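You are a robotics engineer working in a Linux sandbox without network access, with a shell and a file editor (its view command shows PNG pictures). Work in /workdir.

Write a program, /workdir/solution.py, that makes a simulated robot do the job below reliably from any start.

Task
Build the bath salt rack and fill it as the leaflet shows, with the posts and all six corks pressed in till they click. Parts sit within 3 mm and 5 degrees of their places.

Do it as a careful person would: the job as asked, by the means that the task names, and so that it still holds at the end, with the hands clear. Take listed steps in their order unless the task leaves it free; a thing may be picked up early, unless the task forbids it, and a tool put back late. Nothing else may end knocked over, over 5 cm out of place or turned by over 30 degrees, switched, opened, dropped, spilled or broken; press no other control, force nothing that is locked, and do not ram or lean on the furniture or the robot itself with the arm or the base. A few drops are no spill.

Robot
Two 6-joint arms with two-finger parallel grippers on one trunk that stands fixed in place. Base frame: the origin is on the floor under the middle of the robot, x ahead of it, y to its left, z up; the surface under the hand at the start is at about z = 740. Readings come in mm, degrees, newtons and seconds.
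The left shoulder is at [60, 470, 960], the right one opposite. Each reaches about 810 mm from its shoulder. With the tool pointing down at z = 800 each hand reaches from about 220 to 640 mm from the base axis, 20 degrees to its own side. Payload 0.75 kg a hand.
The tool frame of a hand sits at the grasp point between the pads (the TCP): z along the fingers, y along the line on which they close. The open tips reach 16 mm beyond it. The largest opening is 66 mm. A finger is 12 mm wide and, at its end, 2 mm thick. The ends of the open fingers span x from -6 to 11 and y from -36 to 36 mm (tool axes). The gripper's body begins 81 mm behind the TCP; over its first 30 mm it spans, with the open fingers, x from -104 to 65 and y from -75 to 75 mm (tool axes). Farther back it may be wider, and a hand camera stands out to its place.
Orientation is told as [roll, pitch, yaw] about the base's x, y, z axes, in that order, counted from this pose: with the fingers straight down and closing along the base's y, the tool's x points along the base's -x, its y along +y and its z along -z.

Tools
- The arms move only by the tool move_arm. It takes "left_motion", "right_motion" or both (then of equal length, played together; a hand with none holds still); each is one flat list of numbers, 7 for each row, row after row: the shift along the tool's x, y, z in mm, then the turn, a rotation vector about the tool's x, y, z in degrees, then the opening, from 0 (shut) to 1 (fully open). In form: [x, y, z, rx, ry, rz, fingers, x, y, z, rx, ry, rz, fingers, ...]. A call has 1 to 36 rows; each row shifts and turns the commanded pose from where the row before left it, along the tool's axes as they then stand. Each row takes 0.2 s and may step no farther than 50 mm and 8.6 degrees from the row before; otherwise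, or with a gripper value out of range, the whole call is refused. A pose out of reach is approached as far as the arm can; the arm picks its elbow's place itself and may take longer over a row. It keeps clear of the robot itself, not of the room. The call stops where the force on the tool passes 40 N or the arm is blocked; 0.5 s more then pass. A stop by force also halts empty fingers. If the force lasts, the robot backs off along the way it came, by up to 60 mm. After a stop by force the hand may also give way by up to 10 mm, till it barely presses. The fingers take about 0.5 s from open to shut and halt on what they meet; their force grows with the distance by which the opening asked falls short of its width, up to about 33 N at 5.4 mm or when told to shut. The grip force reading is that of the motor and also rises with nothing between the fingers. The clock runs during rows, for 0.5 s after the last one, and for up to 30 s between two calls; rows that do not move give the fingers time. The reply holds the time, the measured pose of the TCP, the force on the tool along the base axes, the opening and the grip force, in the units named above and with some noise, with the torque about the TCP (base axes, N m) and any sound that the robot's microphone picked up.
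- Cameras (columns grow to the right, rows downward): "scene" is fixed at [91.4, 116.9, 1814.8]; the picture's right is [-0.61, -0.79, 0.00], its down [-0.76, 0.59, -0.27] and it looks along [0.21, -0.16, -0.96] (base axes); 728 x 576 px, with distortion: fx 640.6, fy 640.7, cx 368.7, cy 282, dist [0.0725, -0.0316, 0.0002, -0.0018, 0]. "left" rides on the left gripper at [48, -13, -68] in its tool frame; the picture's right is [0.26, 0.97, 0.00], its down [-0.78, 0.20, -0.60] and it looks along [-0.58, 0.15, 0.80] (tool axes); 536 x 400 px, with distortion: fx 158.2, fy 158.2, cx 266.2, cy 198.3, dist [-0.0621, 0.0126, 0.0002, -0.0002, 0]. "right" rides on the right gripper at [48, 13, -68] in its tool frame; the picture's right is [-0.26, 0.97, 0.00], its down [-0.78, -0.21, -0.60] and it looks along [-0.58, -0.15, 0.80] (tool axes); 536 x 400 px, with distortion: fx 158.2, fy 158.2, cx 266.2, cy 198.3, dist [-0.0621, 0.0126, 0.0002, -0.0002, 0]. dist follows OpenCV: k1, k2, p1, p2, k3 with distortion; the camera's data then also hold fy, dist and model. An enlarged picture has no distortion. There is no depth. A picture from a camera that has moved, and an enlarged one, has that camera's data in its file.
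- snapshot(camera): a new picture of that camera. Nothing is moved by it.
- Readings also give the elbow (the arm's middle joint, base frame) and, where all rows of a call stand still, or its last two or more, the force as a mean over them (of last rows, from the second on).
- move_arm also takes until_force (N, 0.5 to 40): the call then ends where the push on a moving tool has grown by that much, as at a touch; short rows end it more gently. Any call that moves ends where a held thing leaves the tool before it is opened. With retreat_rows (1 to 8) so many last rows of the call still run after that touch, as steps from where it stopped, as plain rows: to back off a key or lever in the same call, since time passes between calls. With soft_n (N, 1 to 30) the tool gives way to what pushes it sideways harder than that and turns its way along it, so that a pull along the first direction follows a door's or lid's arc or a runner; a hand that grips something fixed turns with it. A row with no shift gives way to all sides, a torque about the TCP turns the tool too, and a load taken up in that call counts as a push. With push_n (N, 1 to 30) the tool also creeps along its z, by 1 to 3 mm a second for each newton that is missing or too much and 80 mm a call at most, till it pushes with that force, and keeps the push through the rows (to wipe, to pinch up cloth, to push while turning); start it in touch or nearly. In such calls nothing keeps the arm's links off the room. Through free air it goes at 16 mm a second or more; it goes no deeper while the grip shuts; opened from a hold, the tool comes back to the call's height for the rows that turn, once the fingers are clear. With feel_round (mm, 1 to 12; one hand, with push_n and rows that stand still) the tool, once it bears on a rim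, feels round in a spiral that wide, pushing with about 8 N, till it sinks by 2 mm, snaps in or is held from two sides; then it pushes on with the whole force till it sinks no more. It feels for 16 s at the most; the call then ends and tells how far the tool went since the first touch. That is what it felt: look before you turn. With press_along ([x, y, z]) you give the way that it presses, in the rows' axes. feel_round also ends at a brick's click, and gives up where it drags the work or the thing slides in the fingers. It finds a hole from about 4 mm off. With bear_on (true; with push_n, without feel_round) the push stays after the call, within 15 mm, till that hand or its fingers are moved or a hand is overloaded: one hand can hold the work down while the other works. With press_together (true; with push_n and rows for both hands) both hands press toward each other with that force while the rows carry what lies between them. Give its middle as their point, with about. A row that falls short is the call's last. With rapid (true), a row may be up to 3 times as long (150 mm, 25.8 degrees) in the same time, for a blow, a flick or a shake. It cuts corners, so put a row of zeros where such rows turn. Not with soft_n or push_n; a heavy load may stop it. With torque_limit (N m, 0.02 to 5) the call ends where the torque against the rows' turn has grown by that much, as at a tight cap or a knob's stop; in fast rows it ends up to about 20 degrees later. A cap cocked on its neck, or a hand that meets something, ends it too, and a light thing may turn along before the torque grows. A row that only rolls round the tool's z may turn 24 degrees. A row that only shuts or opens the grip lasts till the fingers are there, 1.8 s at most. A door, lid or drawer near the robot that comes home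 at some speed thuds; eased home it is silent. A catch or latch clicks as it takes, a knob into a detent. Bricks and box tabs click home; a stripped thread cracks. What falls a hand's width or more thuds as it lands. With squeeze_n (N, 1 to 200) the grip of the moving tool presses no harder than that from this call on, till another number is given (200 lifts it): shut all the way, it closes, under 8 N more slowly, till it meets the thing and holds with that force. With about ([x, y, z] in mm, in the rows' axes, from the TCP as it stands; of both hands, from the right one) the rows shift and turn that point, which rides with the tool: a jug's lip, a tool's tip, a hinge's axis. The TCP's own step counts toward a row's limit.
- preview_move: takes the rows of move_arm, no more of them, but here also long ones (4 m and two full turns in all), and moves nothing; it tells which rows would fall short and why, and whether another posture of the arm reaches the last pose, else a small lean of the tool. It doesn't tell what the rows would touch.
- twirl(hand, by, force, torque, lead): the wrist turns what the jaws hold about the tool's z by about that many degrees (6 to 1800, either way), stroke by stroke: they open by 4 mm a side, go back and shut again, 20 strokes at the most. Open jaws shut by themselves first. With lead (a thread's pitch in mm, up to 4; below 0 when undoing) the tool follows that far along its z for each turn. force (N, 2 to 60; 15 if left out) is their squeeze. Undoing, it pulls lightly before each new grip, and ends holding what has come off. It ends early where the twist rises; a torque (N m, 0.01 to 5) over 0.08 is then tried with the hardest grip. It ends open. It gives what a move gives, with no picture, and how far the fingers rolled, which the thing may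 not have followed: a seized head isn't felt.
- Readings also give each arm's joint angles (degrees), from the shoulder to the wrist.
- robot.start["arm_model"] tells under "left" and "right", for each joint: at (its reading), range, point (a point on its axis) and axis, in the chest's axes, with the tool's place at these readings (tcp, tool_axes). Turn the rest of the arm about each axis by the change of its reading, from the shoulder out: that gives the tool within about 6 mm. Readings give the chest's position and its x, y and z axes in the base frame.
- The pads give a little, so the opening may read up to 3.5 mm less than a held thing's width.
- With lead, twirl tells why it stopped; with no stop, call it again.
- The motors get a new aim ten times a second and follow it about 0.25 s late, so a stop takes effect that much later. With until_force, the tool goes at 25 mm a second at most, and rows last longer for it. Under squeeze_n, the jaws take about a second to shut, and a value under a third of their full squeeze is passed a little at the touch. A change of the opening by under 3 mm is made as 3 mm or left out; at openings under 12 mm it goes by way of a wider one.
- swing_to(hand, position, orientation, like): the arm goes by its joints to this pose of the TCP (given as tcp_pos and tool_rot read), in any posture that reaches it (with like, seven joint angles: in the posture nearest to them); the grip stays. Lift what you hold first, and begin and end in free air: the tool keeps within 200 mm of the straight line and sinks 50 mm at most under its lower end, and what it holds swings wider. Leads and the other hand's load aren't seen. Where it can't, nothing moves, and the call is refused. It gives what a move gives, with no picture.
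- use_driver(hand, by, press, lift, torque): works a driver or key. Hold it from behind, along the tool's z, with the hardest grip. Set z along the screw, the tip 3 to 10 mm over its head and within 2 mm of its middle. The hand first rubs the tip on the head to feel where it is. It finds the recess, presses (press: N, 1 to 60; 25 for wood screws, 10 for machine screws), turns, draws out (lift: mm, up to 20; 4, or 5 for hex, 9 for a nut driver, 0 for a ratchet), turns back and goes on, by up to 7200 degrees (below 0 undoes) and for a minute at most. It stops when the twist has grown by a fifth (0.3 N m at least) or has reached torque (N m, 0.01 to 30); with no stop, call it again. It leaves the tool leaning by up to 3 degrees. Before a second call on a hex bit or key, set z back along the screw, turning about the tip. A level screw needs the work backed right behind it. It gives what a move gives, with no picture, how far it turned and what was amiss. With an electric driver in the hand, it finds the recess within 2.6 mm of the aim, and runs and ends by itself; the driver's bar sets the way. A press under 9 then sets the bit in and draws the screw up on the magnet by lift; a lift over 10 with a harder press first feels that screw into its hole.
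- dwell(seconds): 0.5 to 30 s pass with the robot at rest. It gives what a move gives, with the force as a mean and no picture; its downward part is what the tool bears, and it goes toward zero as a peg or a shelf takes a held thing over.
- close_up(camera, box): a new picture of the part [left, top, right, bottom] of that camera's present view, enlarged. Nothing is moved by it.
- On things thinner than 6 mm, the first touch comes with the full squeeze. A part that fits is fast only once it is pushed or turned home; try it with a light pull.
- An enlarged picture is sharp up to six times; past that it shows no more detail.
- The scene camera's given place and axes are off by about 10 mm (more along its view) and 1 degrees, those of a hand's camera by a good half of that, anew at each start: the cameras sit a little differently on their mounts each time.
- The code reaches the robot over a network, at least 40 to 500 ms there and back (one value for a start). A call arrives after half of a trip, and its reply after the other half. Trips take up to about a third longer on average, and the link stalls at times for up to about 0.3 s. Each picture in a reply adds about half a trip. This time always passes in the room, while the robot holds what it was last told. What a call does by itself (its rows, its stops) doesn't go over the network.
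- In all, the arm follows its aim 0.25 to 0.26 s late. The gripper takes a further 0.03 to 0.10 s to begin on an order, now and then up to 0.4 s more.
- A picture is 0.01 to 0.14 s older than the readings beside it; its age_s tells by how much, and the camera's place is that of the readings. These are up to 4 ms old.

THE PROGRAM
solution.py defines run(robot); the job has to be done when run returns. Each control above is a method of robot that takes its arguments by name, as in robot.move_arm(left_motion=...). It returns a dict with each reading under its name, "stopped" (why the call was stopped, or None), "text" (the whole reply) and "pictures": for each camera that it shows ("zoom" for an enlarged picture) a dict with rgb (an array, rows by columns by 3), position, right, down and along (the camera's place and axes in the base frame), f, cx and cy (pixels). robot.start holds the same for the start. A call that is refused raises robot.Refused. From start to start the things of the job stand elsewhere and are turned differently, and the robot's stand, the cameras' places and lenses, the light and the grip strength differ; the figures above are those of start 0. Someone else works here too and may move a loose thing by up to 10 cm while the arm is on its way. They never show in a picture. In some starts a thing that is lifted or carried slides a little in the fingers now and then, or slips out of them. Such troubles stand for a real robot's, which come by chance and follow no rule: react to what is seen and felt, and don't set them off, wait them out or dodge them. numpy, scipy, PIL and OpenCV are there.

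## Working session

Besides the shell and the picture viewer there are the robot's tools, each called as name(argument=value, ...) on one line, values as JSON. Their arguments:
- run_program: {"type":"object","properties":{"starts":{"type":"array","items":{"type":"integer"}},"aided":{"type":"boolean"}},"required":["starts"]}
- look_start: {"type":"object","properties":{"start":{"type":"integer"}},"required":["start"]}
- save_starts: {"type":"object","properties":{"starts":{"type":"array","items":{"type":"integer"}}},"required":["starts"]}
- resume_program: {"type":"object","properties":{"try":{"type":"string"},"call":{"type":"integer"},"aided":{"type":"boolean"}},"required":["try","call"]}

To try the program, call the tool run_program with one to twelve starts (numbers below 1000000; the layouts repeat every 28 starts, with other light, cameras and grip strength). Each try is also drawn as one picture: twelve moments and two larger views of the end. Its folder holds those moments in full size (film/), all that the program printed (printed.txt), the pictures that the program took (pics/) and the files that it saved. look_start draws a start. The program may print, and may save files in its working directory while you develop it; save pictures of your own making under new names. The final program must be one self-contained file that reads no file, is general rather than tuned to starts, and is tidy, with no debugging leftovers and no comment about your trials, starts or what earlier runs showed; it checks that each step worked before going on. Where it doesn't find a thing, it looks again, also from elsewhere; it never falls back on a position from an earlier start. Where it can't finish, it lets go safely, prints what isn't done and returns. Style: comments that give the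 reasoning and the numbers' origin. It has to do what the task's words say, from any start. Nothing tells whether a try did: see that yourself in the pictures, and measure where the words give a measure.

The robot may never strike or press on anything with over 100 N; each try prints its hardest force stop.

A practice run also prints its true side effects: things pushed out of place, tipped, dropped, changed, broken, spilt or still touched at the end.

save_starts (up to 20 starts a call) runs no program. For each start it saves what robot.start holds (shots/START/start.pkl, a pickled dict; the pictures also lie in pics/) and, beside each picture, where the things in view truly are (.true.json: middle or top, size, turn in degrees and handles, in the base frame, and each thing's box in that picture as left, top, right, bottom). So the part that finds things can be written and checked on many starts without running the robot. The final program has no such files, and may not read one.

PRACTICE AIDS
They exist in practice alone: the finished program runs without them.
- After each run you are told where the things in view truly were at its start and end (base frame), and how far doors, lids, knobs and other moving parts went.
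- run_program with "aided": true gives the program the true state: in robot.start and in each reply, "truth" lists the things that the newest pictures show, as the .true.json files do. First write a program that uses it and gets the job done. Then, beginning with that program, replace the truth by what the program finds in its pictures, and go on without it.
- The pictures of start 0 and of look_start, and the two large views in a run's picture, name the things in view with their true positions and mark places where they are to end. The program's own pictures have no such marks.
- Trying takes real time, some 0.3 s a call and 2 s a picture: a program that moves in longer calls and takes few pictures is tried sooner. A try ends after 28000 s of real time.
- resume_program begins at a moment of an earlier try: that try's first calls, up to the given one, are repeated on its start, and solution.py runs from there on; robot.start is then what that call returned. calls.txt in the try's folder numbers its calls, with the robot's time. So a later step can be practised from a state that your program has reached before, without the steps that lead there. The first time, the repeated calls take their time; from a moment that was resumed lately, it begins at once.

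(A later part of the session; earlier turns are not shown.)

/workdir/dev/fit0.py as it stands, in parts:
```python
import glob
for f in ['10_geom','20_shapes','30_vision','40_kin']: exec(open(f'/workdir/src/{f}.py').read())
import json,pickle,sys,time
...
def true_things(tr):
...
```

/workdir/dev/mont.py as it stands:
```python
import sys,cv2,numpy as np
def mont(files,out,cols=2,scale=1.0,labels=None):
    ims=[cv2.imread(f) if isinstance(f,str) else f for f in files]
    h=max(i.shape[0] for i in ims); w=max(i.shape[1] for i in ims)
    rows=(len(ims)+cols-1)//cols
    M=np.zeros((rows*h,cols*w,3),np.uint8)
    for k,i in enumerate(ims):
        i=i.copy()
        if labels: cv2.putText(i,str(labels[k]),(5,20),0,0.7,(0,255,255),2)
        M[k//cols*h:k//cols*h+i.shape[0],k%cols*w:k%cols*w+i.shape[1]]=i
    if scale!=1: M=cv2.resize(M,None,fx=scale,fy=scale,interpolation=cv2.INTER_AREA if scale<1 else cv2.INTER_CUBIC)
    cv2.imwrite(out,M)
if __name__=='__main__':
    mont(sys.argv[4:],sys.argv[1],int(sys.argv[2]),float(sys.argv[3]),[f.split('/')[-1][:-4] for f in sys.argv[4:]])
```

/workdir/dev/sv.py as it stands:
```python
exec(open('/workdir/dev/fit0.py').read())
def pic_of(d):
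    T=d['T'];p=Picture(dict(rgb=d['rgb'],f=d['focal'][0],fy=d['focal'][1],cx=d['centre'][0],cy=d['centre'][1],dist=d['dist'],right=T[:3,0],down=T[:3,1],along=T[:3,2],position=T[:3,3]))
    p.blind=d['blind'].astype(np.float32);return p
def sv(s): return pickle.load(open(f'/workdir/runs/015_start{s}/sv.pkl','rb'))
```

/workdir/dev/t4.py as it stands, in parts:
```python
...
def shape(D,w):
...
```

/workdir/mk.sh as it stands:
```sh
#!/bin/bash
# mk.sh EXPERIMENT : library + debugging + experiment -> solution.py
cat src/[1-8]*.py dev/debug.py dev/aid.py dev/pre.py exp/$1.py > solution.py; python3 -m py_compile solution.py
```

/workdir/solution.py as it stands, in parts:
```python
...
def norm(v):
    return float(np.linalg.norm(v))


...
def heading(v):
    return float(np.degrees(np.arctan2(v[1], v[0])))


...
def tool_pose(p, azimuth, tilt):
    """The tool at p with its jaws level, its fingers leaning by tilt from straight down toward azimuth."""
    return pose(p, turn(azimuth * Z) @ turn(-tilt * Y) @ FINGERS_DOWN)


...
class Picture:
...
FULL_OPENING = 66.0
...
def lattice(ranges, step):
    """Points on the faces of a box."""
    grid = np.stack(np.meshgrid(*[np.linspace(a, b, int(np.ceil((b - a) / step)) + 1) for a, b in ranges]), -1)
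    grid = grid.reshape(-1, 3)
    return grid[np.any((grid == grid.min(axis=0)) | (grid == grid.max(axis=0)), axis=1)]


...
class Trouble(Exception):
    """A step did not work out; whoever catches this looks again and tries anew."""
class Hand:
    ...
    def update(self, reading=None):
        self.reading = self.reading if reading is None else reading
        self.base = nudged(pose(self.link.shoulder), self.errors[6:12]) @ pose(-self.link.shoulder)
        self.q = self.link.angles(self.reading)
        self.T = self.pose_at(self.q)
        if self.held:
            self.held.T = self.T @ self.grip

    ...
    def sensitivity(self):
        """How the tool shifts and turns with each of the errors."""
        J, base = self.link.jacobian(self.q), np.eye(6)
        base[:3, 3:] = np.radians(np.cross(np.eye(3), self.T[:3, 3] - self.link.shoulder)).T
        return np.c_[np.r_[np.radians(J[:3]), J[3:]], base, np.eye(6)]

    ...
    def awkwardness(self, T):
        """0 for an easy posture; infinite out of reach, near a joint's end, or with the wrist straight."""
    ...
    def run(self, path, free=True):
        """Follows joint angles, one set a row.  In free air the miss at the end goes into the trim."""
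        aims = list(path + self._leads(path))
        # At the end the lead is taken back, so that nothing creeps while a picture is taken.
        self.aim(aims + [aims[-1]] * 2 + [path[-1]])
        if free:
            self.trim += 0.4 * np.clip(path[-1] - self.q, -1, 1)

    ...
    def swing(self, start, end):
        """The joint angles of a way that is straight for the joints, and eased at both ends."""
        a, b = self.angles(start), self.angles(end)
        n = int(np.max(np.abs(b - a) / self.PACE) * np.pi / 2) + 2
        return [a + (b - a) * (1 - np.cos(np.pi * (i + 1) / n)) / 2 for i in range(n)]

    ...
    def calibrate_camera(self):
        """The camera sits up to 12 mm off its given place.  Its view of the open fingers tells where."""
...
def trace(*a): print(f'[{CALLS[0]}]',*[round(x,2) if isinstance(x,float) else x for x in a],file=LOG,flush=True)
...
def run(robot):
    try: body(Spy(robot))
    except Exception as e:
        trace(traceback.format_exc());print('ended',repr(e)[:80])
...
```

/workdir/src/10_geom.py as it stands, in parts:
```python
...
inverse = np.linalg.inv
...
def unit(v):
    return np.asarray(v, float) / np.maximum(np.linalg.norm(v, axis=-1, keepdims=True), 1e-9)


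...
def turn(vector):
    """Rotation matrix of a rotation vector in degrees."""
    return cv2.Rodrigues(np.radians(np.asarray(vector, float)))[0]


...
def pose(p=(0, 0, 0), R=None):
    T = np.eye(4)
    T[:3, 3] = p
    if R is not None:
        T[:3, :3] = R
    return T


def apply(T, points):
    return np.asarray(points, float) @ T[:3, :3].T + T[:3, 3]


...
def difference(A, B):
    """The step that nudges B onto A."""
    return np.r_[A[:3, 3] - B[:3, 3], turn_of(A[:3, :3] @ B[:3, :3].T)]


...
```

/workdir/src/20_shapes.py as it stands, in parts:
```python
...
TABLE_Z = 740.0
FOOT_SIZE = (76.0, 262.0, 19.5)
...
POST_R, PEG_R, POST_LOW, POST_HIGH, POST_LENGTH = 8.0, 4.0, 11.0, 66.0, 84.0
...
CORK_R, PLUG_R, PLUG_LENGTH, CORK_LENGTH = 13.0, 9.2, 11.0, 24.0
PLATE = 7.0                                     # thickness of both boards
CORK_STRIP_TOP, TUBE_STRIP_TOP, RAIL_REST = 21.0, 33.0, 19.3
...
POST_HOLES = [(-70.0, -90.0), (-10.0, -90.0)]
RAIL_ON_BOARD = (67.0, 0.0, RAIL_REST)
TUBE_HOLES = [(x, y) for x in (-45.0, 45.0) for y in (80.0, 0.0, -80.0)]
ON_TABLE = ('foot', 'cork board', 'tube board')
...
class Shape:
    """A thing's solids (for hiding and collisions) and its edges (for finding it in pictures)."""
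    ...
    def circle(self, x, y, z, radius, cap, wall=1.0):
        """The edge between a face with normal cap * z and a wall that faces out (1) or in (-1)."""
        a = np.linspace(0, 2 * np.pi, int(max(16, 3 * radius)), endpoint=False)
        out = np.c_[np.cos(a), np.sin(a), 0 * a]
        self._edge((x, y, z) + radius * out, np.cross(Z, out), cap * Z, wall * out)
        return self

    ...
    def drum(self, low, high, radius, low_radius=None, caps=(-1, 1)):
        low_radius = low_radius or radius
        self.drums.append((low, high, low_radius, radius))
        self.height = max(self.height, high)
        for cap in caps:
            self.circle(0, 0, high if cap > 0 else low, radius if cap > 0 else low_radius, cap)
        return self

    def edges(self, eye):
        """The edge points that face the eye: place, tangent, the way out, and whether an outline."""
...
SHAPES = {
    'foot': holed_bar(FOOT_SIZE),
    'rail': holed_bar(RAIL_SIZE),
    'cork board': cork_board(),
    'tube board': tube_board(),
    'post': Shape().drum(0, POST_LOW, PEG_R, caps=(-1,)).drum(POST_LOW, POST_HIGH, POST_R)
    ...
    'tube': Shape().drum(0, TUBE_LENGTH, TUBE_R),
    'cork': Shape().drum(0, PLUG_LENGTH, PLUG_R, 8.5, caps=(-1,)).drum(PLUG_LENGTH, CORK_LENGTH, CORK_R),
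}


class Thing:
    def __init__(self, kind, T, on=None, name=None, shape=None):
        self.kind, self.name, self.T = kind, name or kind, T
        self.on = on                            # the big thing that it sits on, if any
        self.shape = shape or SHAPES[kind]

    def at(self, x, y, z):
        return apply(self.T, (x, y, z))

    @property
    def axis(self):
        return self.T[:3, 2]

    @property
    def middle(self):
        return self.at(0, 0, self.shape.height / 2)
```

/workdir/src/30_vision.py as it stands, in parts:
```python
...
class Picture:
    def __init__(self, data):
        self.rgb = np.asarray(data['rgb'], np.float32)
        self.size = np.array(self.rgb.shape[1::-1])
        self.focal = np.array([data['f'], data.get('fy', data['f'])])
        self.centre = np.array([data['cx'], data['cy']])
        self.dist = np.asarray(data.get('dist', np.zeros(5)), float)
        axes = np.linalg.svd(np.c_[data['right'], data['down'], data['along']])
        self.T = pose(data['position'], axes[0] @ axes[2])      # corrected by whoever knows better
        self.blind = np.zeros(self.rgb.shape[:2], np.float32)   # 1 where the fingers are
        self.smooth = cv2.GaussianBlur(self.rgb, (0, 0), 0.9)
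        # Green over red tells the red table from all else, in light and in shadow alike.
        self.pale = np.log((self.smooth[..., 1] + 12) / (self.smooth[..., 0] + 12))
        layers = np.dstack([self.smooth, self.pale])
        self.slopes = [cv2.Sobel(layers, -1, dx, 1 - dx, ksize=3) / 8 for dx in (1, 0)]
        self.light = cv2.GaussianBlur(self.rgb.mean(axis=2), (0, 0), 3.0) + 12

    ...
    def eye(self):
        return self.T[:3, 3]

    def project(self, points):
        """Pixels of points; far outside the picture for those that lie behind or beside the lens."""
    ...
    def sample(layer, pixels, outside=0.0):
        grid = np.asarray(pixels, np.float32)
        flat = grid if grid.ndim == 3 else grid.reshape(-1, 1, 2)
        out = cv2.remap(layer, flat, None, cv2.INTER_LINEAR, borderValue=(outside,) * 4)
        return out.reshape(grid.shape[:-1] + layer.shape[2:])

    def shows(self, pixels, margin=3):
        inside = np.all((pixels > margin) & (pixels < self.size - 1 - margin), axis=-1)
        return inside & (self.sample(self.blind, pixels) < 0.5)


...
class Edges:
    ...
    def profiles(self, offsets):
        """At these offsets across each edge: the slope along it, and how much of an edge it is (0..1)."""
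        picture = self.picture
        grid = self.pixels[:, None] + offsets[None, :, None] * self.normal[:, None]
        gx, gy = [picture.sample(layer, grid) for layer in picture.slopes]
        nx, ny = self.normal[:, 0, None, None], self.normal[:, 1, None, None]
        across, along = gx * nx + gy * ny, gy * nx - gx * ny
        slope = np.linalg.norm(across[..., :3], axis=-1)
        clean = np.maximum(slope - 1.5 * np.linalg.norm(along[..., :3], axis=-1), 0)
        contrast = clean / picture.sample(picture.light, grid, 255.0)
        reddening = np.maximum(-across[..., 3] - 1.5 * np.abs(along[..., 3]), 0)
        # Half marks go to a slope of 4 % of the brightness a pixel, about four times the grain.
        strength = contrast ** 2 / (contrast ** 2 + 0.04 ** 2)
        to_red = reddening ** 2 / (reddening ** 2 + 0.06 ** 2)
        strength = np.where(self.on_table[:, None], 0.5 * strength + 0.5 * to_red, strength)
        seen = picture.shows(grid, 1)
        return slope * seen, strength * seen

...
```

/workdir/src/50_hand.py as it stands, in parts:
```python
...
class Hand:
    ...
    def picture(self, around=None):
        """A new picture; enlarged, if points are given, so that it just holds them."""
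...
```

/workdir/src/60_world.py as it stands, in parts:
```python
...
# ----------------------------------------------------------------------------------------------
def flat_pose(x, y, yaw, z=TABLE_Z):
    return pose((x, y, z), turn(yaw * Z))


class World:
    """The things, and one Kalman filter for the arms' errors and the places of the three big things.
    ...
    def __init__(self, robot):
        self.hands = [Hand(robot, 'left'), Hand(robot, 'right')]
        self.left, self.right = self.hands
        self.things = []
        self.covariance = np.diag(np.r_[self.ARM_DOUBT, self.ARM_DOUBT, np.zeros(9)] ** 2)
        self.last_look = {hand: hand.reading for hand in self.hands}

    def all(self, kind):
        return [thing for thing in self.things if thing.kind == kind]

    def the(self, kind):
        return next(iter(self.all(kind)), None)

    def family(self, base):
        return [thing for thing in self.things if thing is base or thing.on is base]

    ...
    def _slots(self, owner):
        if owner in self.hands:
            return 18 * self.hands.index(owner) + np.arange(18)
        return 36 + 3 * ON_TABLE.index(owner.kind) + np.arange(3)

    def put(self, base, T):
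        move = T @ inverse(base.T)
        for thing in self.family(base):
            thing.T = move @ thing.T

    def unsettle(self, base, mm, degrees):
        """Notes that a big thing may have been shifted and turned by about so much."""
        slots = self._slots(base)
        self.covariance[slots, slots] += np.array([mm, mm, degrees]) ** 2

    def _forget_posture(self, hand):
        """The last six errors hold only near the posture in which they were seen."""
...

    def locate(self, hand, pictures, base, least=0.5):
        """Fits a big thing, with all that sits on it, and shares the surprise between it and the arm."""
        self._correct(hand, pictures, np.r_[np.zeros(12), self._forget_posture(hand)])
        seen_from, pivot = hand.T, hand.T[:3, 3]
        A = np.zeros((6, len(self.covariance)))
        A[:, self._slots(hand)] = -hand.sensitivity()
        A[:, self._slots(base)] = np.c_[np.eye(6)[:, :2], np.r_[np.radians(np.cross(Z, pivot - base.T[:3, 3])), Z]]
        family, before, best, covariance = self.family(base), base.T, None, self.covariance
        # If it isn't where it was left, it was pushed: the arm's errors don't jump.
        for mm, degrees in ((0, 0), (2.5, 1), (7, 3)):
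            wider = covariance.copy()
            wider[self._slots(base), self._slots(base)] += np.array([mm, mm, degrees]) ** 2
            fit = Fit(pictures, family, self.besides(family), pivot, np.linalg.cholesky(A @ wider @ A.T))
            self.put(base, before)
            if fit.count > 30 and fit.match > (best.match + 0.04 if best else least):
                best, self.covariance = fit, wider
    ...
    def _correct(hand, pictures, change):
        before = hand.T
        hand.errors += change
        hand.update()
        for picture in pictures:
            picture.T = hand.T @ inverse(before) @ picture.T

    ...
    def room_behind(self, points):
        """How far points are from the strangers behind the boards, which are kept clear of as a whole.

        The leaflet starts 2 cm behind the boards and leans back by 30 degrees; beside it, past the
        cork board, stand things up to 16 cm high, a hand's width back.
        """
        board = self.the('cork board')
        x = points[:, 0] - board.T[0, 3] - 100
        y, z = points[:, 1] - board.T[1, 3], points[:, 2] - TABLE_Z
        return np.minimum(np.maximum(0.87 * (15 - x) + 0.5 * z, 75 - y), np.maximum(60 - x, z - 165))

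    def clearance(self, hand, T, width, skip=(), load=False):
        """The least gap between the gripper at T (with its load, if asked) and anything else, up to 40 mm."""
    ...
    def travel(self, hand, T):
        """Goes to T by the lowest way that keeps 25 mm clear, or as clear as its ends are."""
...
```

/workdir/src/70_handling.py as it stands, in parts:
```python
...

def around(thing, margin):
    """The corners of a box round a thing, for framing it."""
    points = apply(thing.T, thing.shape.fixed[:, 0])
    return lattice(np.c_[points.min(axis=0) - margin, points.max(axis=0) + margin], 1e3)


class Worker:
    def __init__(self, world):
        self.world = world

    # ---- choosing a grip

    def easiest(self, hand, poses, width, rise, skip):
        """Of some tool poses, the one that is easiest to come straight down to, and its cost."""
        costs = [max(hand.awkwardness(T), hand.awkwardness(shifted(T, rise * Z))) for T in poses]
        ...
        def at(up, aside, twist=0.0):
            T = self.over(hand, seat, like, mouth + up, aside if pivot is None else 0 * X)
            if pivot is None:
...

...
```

View /tmp/m.png

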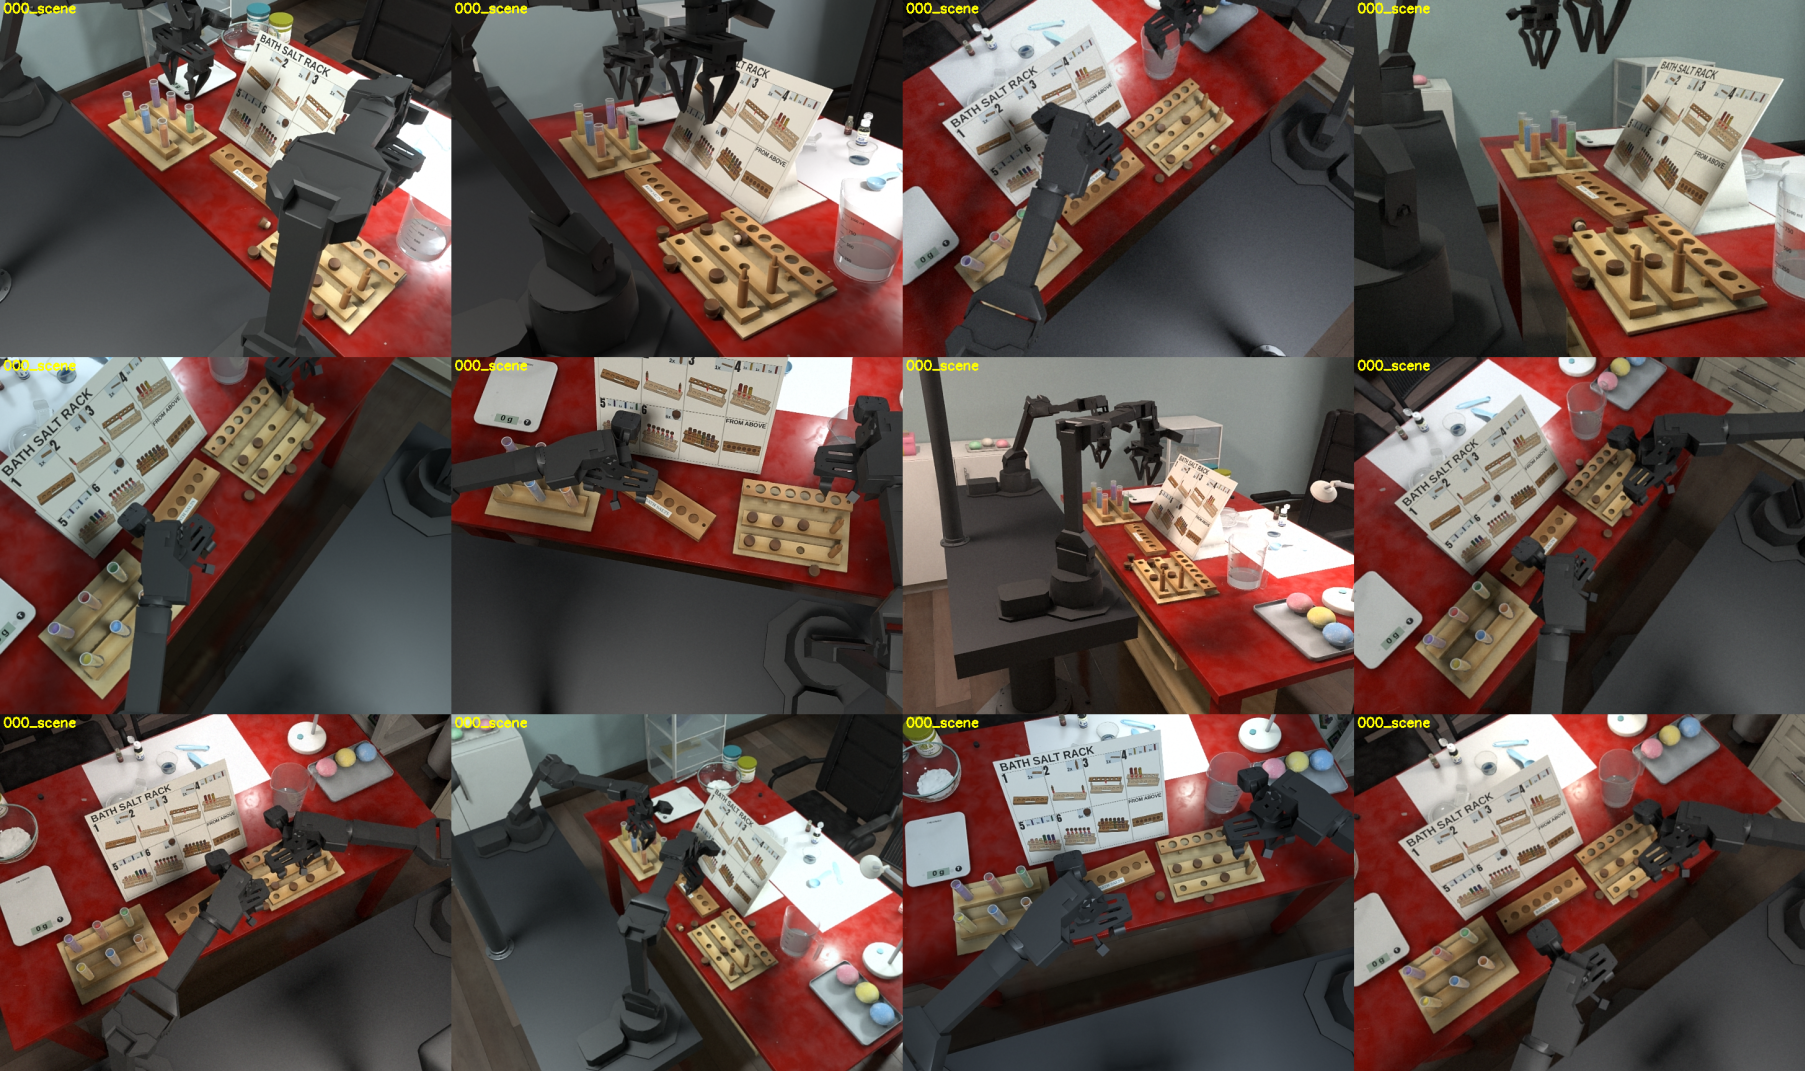

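```bash
cd /workdir; python3 - <<'E'
import re
s=open('src/30_vision.py').read()
s=s.replace("""        # Green over red tells the red table from all else, in light and in shadow alike.
        self.pale = np.log((self.smooth[..., 1] + 12) / (self.smooth[..., 0] + 12))
        layers = np.dstack([self.smooth, self.pale])
""","""        # The tint, red over green and green over blue, is much the same in light and in shadow.
        # The 12 keeps the grain of dark places out of it.
        self.tint = -np.diff(np.log(self.smooth + 12), axis=2)
        layers = np.dstack([self.smooth, self.tint[..., 0]])
""").replace("reddening = np.maximum(-across[..., 3]","reddening = np.maximum(across[..., 3]")
open('src/30_vision.py','w').write(s)
E
cat > src/35_search.py <<'E'
# ----------------------------------------------------------------------------------------------
# Searching by colour, for things whose place isn't known well enough to go by their edges.
# ----------------------------------------------------------------------------------------------
CELL = 4.0
GRID = np.stack(np.meshgrid(np.arange(100, 820, CELL), np.arange(-760, 760, CELL), [0.0], indexing='ij'), -1)[:, :, 0]


def ramp(value, low, high):
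    return np.clip((value - low) / (high - low), 0, 1)


def from_above(picture, z):
    """The picture laid flat on the grid at that height: how much each cell looks like wood, and like the table.

    The table's red over green exceeds its green over blue by about 1; wood has 0.3 to 0.7 of both.
    """
    points = GRID + z * Z
    pixels = picture.project(points)
    seen = picture.shows(pixels) & (unit(picture.eye - points)[..., 2] > 0.5)
    red, yellow = np.moveaxis(picture.sample(picture.tint, pixels), -1, 0)
    table = ramp(red - yellow, 0.25, 0.55)
    return seen * ramp(yellow, 0.15, 0.3) * (1 - table), seen * table


def spot_slab(picture, kind, yaws, taken, side=0):
    """The flat pose at which a wooden slab of that kind fits best: wood within, table around, nothing taken."""
    half = SHAPES[kind].boxes[0][1]
    wood, table = from_above(picture, TABLE_Z + 2 * half[2])
    for thing in taken:
        middle, size = thing.shape.boxes[0]
        wood[np.all(np.abs(apply(inverse(thing.T), GRID) - middle)[..., :2] < size[:2] + 4, axis=-1)] = 0
    steps = np.arange(-46, 47) * CELL
    offsets, best = np.stack(np.meshgrid(steps, steps, [0.0], indexing='ij'), -1)[:, :, 0], (-1.0, None)
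    for yaw in yaws:
        outside = np.max(np.abs(offsets @ turn(yaw * Z))[..., :2] - half[:2], axis=-1)
        inner, ring = outside < -2, (outside > 2) & (outside < 20)
        score = cv2.filter2D(wood - table, -1, inner / inner.sum() - ring / ring.sum(), borderType=cv2.BORDER_CONSTANT) / 2
        score[side * GRID[..., 1] < 0] = -1
        if score.max() > best[0]:
            best = score.max(), flat_pose(*GRID.reshape(-1, 3)[score.argmax(), :2], yaw)
    return best


def front_edge(picture):
    """The table's front edge as x = a + b * y, from where the red begins; None if too little of it is seen."""
    wood, table = from_above(picture, TABLE_Z)
    seen = picture.shows(picture.project(GRID + TABLE_Z * Z))
    red = cv2.erode((table > 0.5).astype(np.uint8), np.ones((2, 3)), anchor=(1, 0)) > 0
    first, columns = red.argmax(axis=0), np.arange(red.shape[1])
    before = np.maximum(first - 3, 0)
    good = red.any(axis=0) & seen[before, columns] & (wood[before, columns] < 0.5) & (first > 3)
    x, y = GRID[first, columns][good, :2].T - np.array([[CELL / 2], [0]])
    good = np.abs(y - picture.eye[1]) < 300
    if good.sum() < 40:
        return None
    x, y = x[good], y[good]
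    slope = min(np.arange(-0.2, 0.2, 0.005), key=lambda b: np.mean(np.minimum(np.abs(x - b * y - np.median(x - b * y)), 6)))
    start = np.median(x - slope * y)
    return (start, slope) if np.sum(np.abs(x - slope * y - start) < 5) > 35 else None


E
python3 - <<'E'
s=open('/workdir/src/60_world.py').read()
f="""def flat_pose(x, y, yaw, z=TABLE_Z):
    return pose((x, y, z), turn(yaw * Z))


"""
s=s.replace(f,'');open('/workdir/src/60_world.py','w').write(s)
s=open('/workdir/src/20_shapes.py').read()
s=s.replace("class Thing:",f+"class Thing:");open('/workdir/src/20_shapes.py','w').write(s)
s=open('/workdir/dev/fit0.py').read()
s=s.replace("['10_geom','20_shapes','30_vision','40_kin']","['10_geom','20_shapes','30_vision','35_search','40_kin']");open('/workdir/dev/fit0.py','w').write(s)
E
cat > dev/t7.py <<'E'
exec(open('/workdir/dev/sv.py').read())
ims=[]
for s in (2,3,8,9,10,20,22):
    d=sv(s);W=true_things(d['truth']);g=lambda k:[w for w in W if w.kind==k][0]
    for key,k,side in (('left0','tube board',1),('right0','cork board',-1)):
        p=pic_of(d[key]);t=time.time()
        sc,T=spot_slab(p,k,range(-24,25,4),[],side)
        e=front_edge(p)
        sf,F=spot_slab(p,'foot',range(-90,90,4),[g('tube board'),g('cork board')])
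        print(s,k,round(sc,2),difference(T,g(k).T)[[0,1,5]],'foot',round(sf,2),difference(F,g('foot').T)[[0,1,5]],e and np.array(e),g(k).T[:2,3],round(time.time()-t,2))
        w,tb=from_above(p,747);ims.append((np.dstack([0*w,w,tb])[::-1,::-1]*255).astype(np.uint8))
mont(ims,'/tmp/m.png',4,1.2)
E
python3 dev/t7.py
```

```text
2 tube board 0.88 [ 2. 21. -6.] foot 0.75 [-34.  30.  -9.] [209.82   0.12] [354. 171.] 0.21
2 cork board 0.78 [-10.  13.   0.] foot 0.92 [-6. 14. -1.] [219.04  -0.01] [ 370. -405.] 0.19
3 tube board 0.67 [25.  -2.5 -3. ] foot 0.88 [ 12.   2. 179.] [242.8    0.04] [363.  274.5] 0.19
3 cork board 0.6 [ 14. -15.   4.] foot 0.82 [   0.  -22. -177.] [231.86  -0.03] [ 370. -305.] 0.19
8 tube board 0.71 [-1. 15. -1.] foot 0.33 [-213.  188.   -4.] [370.94   0.02] [513. 245.] 0.19
8 cork board 0.47 [ 0. -5.  4.] foot 0.41 [ -1. -12.   8.] [375.63  -0.05] [ 520. -355.] 0.19
9 tube board 0.7 [-26.67 -17.83   3.  ] foot 0.65 [-12.  -8.   3.] [322.8   -0.05] [458.67 393.83] 0.19
9 cork board 0.83 [-3.01  5.17 -5.  ] foot 0.65 [ 4. 20. -5.] [331.92   0.04] [ 455.01 -205.17] 0.19
10 tube board 0.61 [25.67 15.    4.  ] foot 0.37 [ 28. -26.   3.] [363.8   -0.05] [446.33 217.  ] 0.2
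10 cork board 0.45 [ 10. -17.   0.] foot 0.52 [  4. -22.   3.] [342.   0.] [ 470. -355.] 0.19
20 tube board 0.74 [-9.67  1.5   4.  ] foot 0.48 [-4. 11.  3.] None [501.67 282.5 ] 0.19
20 cork board 0.5 [  4. -11.   0.] foot 0.6 [ -8. -25.   3.] [365.    -0.03] [ 520. -305.] 0.19
22 tube board 0.82 [-15.5  -9.    1. ] foot 0.58 [ -8. -16.   4.] [317.96  -0.02] [459.5 237. ] 0.2
22 cork board 0.61 [-18.  -1.   0.] foot 0.57 [-16.   0.   0.] [320.16   0.02] [ 470. -355.] 0.19
```

View /tmp/m.png

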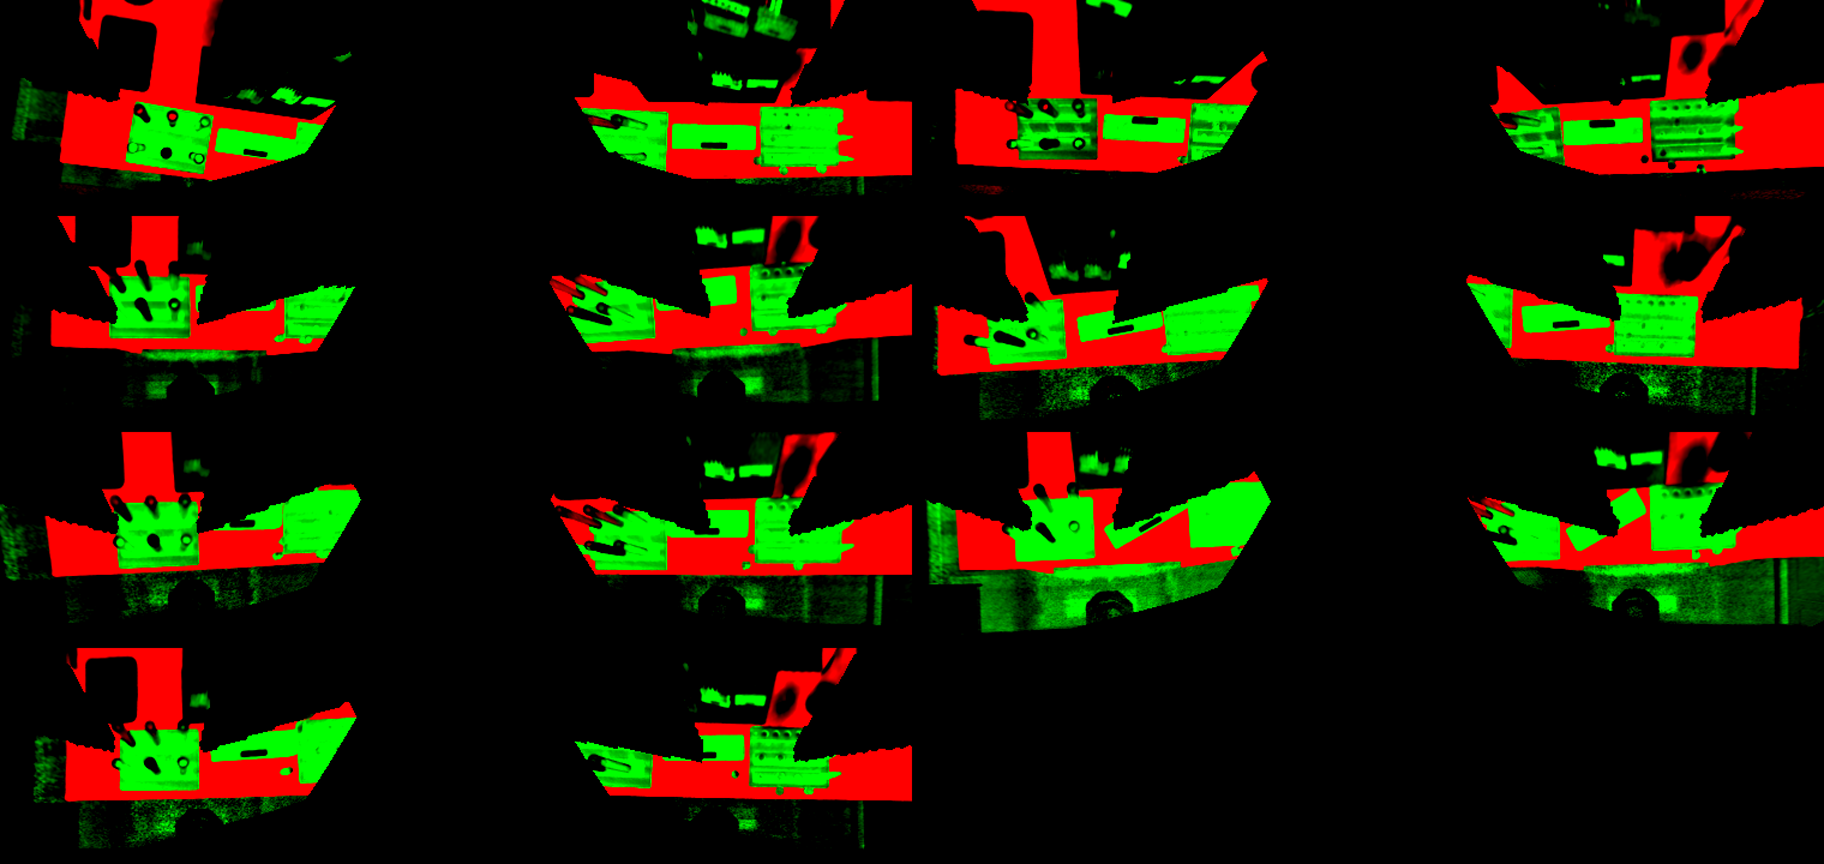

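```bash
cd /workdir; python3 - <<'E'
s=open('src/35_search.py').read()
s=s.replace("return seen * ramp(yellow, 0.15, 0.3) * (1 - table), seen * table","return seen * ramp(yellow, -0.1, 0.3) * (1 - table), seen * table")
s=s.replace("""    good = red.any(axis=0) & seen[before, columns] & (wood[before, columns] < 0.5) & (first > 3)
""","""    good = red.any(axis=0) & seen[before, columns] & (first > 3)
""").replace("    wood, table = from_above(picture, TABLE_Z)\n    seen","    table = from_above(picture, TABLE_Z)[1]\n    seen")
open('src/35_search.py','w').write(s)
s=open('src/20_shapes.py').read()
s=s.replace("""    'cork': Shape().drum(0, PLUG_LENGTH, PLUG_R, 8.5, caps=(-1,)).drum(PLUG_LENGTH, CORK_LENGTH, CORK_R),
""","""    'cork': Shape().drum(0, PLUG_LENGTH, PLUG_R, 8.5, caps=(-1,)).drum(PLUG_LENGTH, CORK_LENGTH, CORK_R, caps=(-1,))
                   .circle(0, 0, CORK_LENGTH - 0.4, CORK_R - 0.5, 1),     # its top edge is rounded
""")
open('src/20_shapes.py','w').write(s)
s=open('src/60_world.py').read()
old=s[s.index("    def locate("):s.index("        family, before, best, covariance")]
new='''    def _sight(self, hand, base):
        """How a big thing shifts and turns in the hand's view, about the tool, with each of the errors."""
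        A = np.zeros((6, len(self.covariance)))
        A[:, self._slots(hand)] = -hand.sensitivity()
        A[:, self._slots(base)] = np.c_[np.eye(6)[:, :2], np.r_[np.radians(np.cross(Z, (hand.T - base.T)[:3, 3])), Z]]
        return A

    def spotted(self, hand, base, T):
        """Puts a big thing where a search by colour saw it, which is good to 7 mm and 3 degrees in the hand's view."""
        self.put(base, T)
        slots = self._slots(base)
        self.covariance[slots], self.covariance[:, slots] = 0, 0
        self.unsettle(base, 60, 12)
        ray = base.T[:3, 3] - hand.T[:3, 3]
        across = np.cross(unit(ray), [X, Y])
        H = np.r_[np.c_[across, np.radians(np.cross(ray, across))], [np.r_[0 * Z, Z]]] @ self._sight(hand, base)
        HP = H @ self.covariance
        self.covariance -= HP.T @ np.linalg.solve(HP @ H.T + np.diag([7.0, 7.0, 3.0]) ** 2, HP)

    def locate(self, hand, pictures, base, least=0.5):
        """Fits a big thing, with all that sits on it, and shares the surprise between it and the arm."""
        self._correct(hand, pictures, np.r_[np.zeros(12), self._forget_posture(hand)])
        seen_from, pivot, A = hand.T, hand.T[:3, 3], self._sight(hand, base)
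'''
s=s.replace(old,new)
s=s.replace("""        board = self.the('cork board')
        x = points[:, 0] - board.T[0, 3] - 100
""","""        board = self.the('cork board')
        if board is None:
            return points[:, 2] - TABLE_Z - 165
        x = points[:, 0] - board.T[0, 3] - 100
""")
s=s.replace("""        self.things = []
""","""        self.things = []
        self.edge = None                        # the table's front edge, x = a + b * y
""")
open('src/60_world.py','w').write(s)
E
cat > src/65_survey.py <<'E'
# ----------------------------------------------------------------------------------------------
# Finding things.
# ----------------------------------------------------------------------------------------------
def around(thing, margin):
    """The corners of a box round a thing, for framing it."""
    points = apply(thing.T, thing.shape.fixed[:, 0])
    return lattice(np.c_[points.min(axis=0) - margin, points.max(axis=0) + margin], 1e3)


class Scout:
    def __init__(self, world):
        self.world = world

    def park(self, hand):
        """Takes a hand out of the other's way, in front of its own shoulder."""
        T = tool_pose((260, hand.sign * 500, 1040), 0, 0)
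        if norm(difference(T, hand.T)[:3]) > 40:
            self.world.travel(hand, T)

    def make_way(self, hand):
        self.park(self.world.hands[hand is self.world.left])

    def face(self, hand, point, distance, azimuth=0, tilt=10):
        """Takes the camera to that distance from a point, which it then sees beside the fingers.

        They leave the view free from 16 degrees behind the tool's axis to 28 degrees ahead of it.
        """
        options = []
        for a in azimuth + np.arange(-40, 41, 20):
            for t in range(0, 55, 5):
                eye = point - distance * tool_pose(point, a, t + 6)[:3, 2]
                T = tool_pose(eye, a, t) @ pose(-hand.mount[:3, 3])
                options.append((hand.awkwardness(T) + abs(a - azimuth) / 40 + abs(t - tilt) / 15, T))
        for cost, T in sorted(options, key=lambda option: option[0]):
            if cost < np.inf and self.world.clearance(hand, T, FULL_OPENING) > 25:
                self.make_way(hand)
                hand.opening = FULL_OPENING
                self.world.travel(hand, T)
                return True
        return False

    # ---- the big things

    def prepare(self):
        """Raises both hands to where they overlook the table, and measures their cameras' places."""
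        for hand in self.world.hands:
            hand.run(hand.swing(hand.T, tool_pose((300, hand.sign * 300, 1120), 0, 15)))
        for hand in self.world.hands:
            for tilt in (0, 25, 10):
                if hand.calibrate_camera():
                    break
                hand.run(hand.swing(hand.T, tool_pose((300, hand.sign * (300 + 4 * tilt), 1100), 0, tilt)))

    def find_big(self, kind):
        """Searches for a board or the foot from one lookout after another, and measures it from close by."""
        world = self.world
        side = {'tube board': 1, 'cork board': -1, 'foot': 0}[kind]
        base = world.the(kind)
        if base is None:
            base = Thing(kind, np.eye(4))
            world.things += [base] + stock_of(base)
            world.put(base, pose(-1000 * Z))
        for x, y in ((420, 280), (480, 160), (380, 380), (520, 300)) if side else ((440, -60), (440, 60), (380, -120), (500, 120)):
            hand = world.left if (side or y) > 0 else world.right
            if not self.face(hand, np.array([x, (side or 1) * y, TABLE_Z]), 450, 0, 15):
                continue
            picture = hand.picture()
            others = [thing for thing in world.things if thing.kind in ON_TABLE and thing is not base]
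            score, T = spot_slab(picture, kind, range(-40, 41, 4) if side else range(-90, 90, 4), others, side)
            trace('spot', kind, score, T[:2, 3], heading(T[:, 0]))
            if score < 0.35:
                continue
            if kind == 'foot' and world.family(base) != [base]:
                T = T @ pose(R=turn(180 * Z * (T[:3, 0] @ base.T[:3, 0] < 0)))
            world.spotted(hand, base, T)
            if world.locate(hand, [picture], base, 0.4):
                world.edge = world.edge or front_edge(picture)
                if self.face(hand, base.middle, 330, 0, 10):
                    picture = hand.picture(around(base, 15))
                    if world.locate(hand, [picture], base, 0.55) and (side or self._turn_label(picture, base)):
                        return hand, picture
        raise Trouble(f'the {kind} is not to be found')

    def _turn_label(self, picture, foot):
        """Turns the foot's frame round if its white label lies at +x.  Wood's red over blue is about 1."""
        if self.world.family(foot) != [foot]:
            return True
        tints = []
        for x in (-26, 26):
            pixels = picture.project(apply(foot.T, [(x, y, FOOT_SIZE[2]) for y in range(-36, 37, 2)]))
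            seen = picture.shows(pixels)
            tints.append(np.median(picture.sample(picture.tint, pixels)[seen].sum(axis=1)) if seen.sum() > 12 else np.nan)
        trace('label', np.array(tints) * 100)
        if tints[0] > tints[1]:
            foot.T = foot.T @ pose(R=turn(180 * Z))
        return abs(tints[0] - tints[1]) > 0.25


def stock_of(board):
    """What a board holds in places of its own.  Each is checked before it is taken."""
    if board.kind == 'tube board':
        return [Thing('tube', board.T @ pose((x, y, PLATE)), board) for x, y in TUBE_HOLES]
    if board.kind == 'cork board':
        return ([Thing('post', board.T @ pose((x, y, CORK_STRIP_TOP - POST_LOW)), board) for x, y in POST_HOLES]
                + [Thing('rail', board.T @ pose(RAIL_ON_BOARD), board)])
    return []


E
python3 - <<'E'
s=open('/workdir/src/70_handling.py').read()
a=s.index("def around(");b=s.index("class Worker")
open('/workdir/src/70_handling.py','w').write(s[:a]+s[b:])
s=open('/workdir/src/60_world.py').read()
s=s.replace("        if board is None:\n","        if board is None or board.T[2, 3] < 0:\n")
open('/workdir/src/60_world.py','w').write(s)
E
cat > exp/e17.py <<'E'
def pack(p): return dict(rgb=p.rgb.astype(np.uint8),T=p.T,focal=p.focal,centre=p.centre,dist=p.dist,blind=p.blind.astype(np.float16))
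def body(robot):
    W=World(robot);S=Scout(W);R,L=W.right,W.left;D={}
    S.prepare()
    def things(): return [(t.kind,t.T.copy(),t.on and t.on.kind) for t in W.things]
    h,p=S.find_big('tube board');D['tubes']=[pack(p)],things()
    tb=W.the('tube board');S.face(L,tb.at(0,0,50),260,0,25);p=L.picture(np.concatenate([around(t,5) for t in W.family(tb)]));W.locate(L,[p],tb);D['tubes2']=[pack(p)],things()
    S.find_big('cork board');cb=W.the('cork board')
    S.find_big('foot');foot=W.the('foot')
    TR={(t['name'],tuple(t['centre'])):t for t in list(robot.start['truth'])+list(robot.truth)}
    for i,(az,tilt,pt) in enumerate(((0,5,(-15,15,10)),(40,20,(-30,80,10)))):
        S.face(R,cb.at(*pt),320,az,tilt);p=R.picture(around(cb,50));W.locate(R,[p],cb);ps=[pack(p)]
        TR.update({(t['name'],tuple(t['centre'])):t for t in robot.truth})
        for t in [t for t in TR.values() if 'cork' in t['name']][:7]:
            ps.append(pack(R.picture(np.array(t['centre'])+lattice([(-30,30)]*3,100))))
        ps.append(pack(R.picture()))
        D[f'corks{i}']=ps,things()
    D['truth']=list(TR.values());D['edge']=W.edge
    tt=[t for t in TR.values() if 'foot' in t['name']]
    trace('FOOT',foot.T[:3,3],heading(foot.T[:,0]),[(t['centre'],t['yaw']+90) for t in tt],'edge',W.edge,cb.T[:3,3],[t['centre'] for t in TR.values() if 'rail' in t['name']])
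    S.park(R)
    sc=Picture(robot.start['pictures']['scene']);c=np.array([cb.T[0,3]+212,cb.T[1,3]+295,873])
    px=np.clip(sc.project(c+lattice([(-80,80),(-200,200),(-130,130)],1e3)),0,sc.size-1);lo,hi=px.min(0),px.max(0)
    pickle.dump(D,open('sv.pkl','wb'))
    cv2.imwrite('leaflet.png',robot.close_up(camera='scene',box=[int(v) for v in np.r_[lo,hi]])['pictures']['zoom']['rgb'][...,::-1])
E
./mk.sh e17; python3 -c "exec(open('solution.py').read())"
```

```text
(no output)
```

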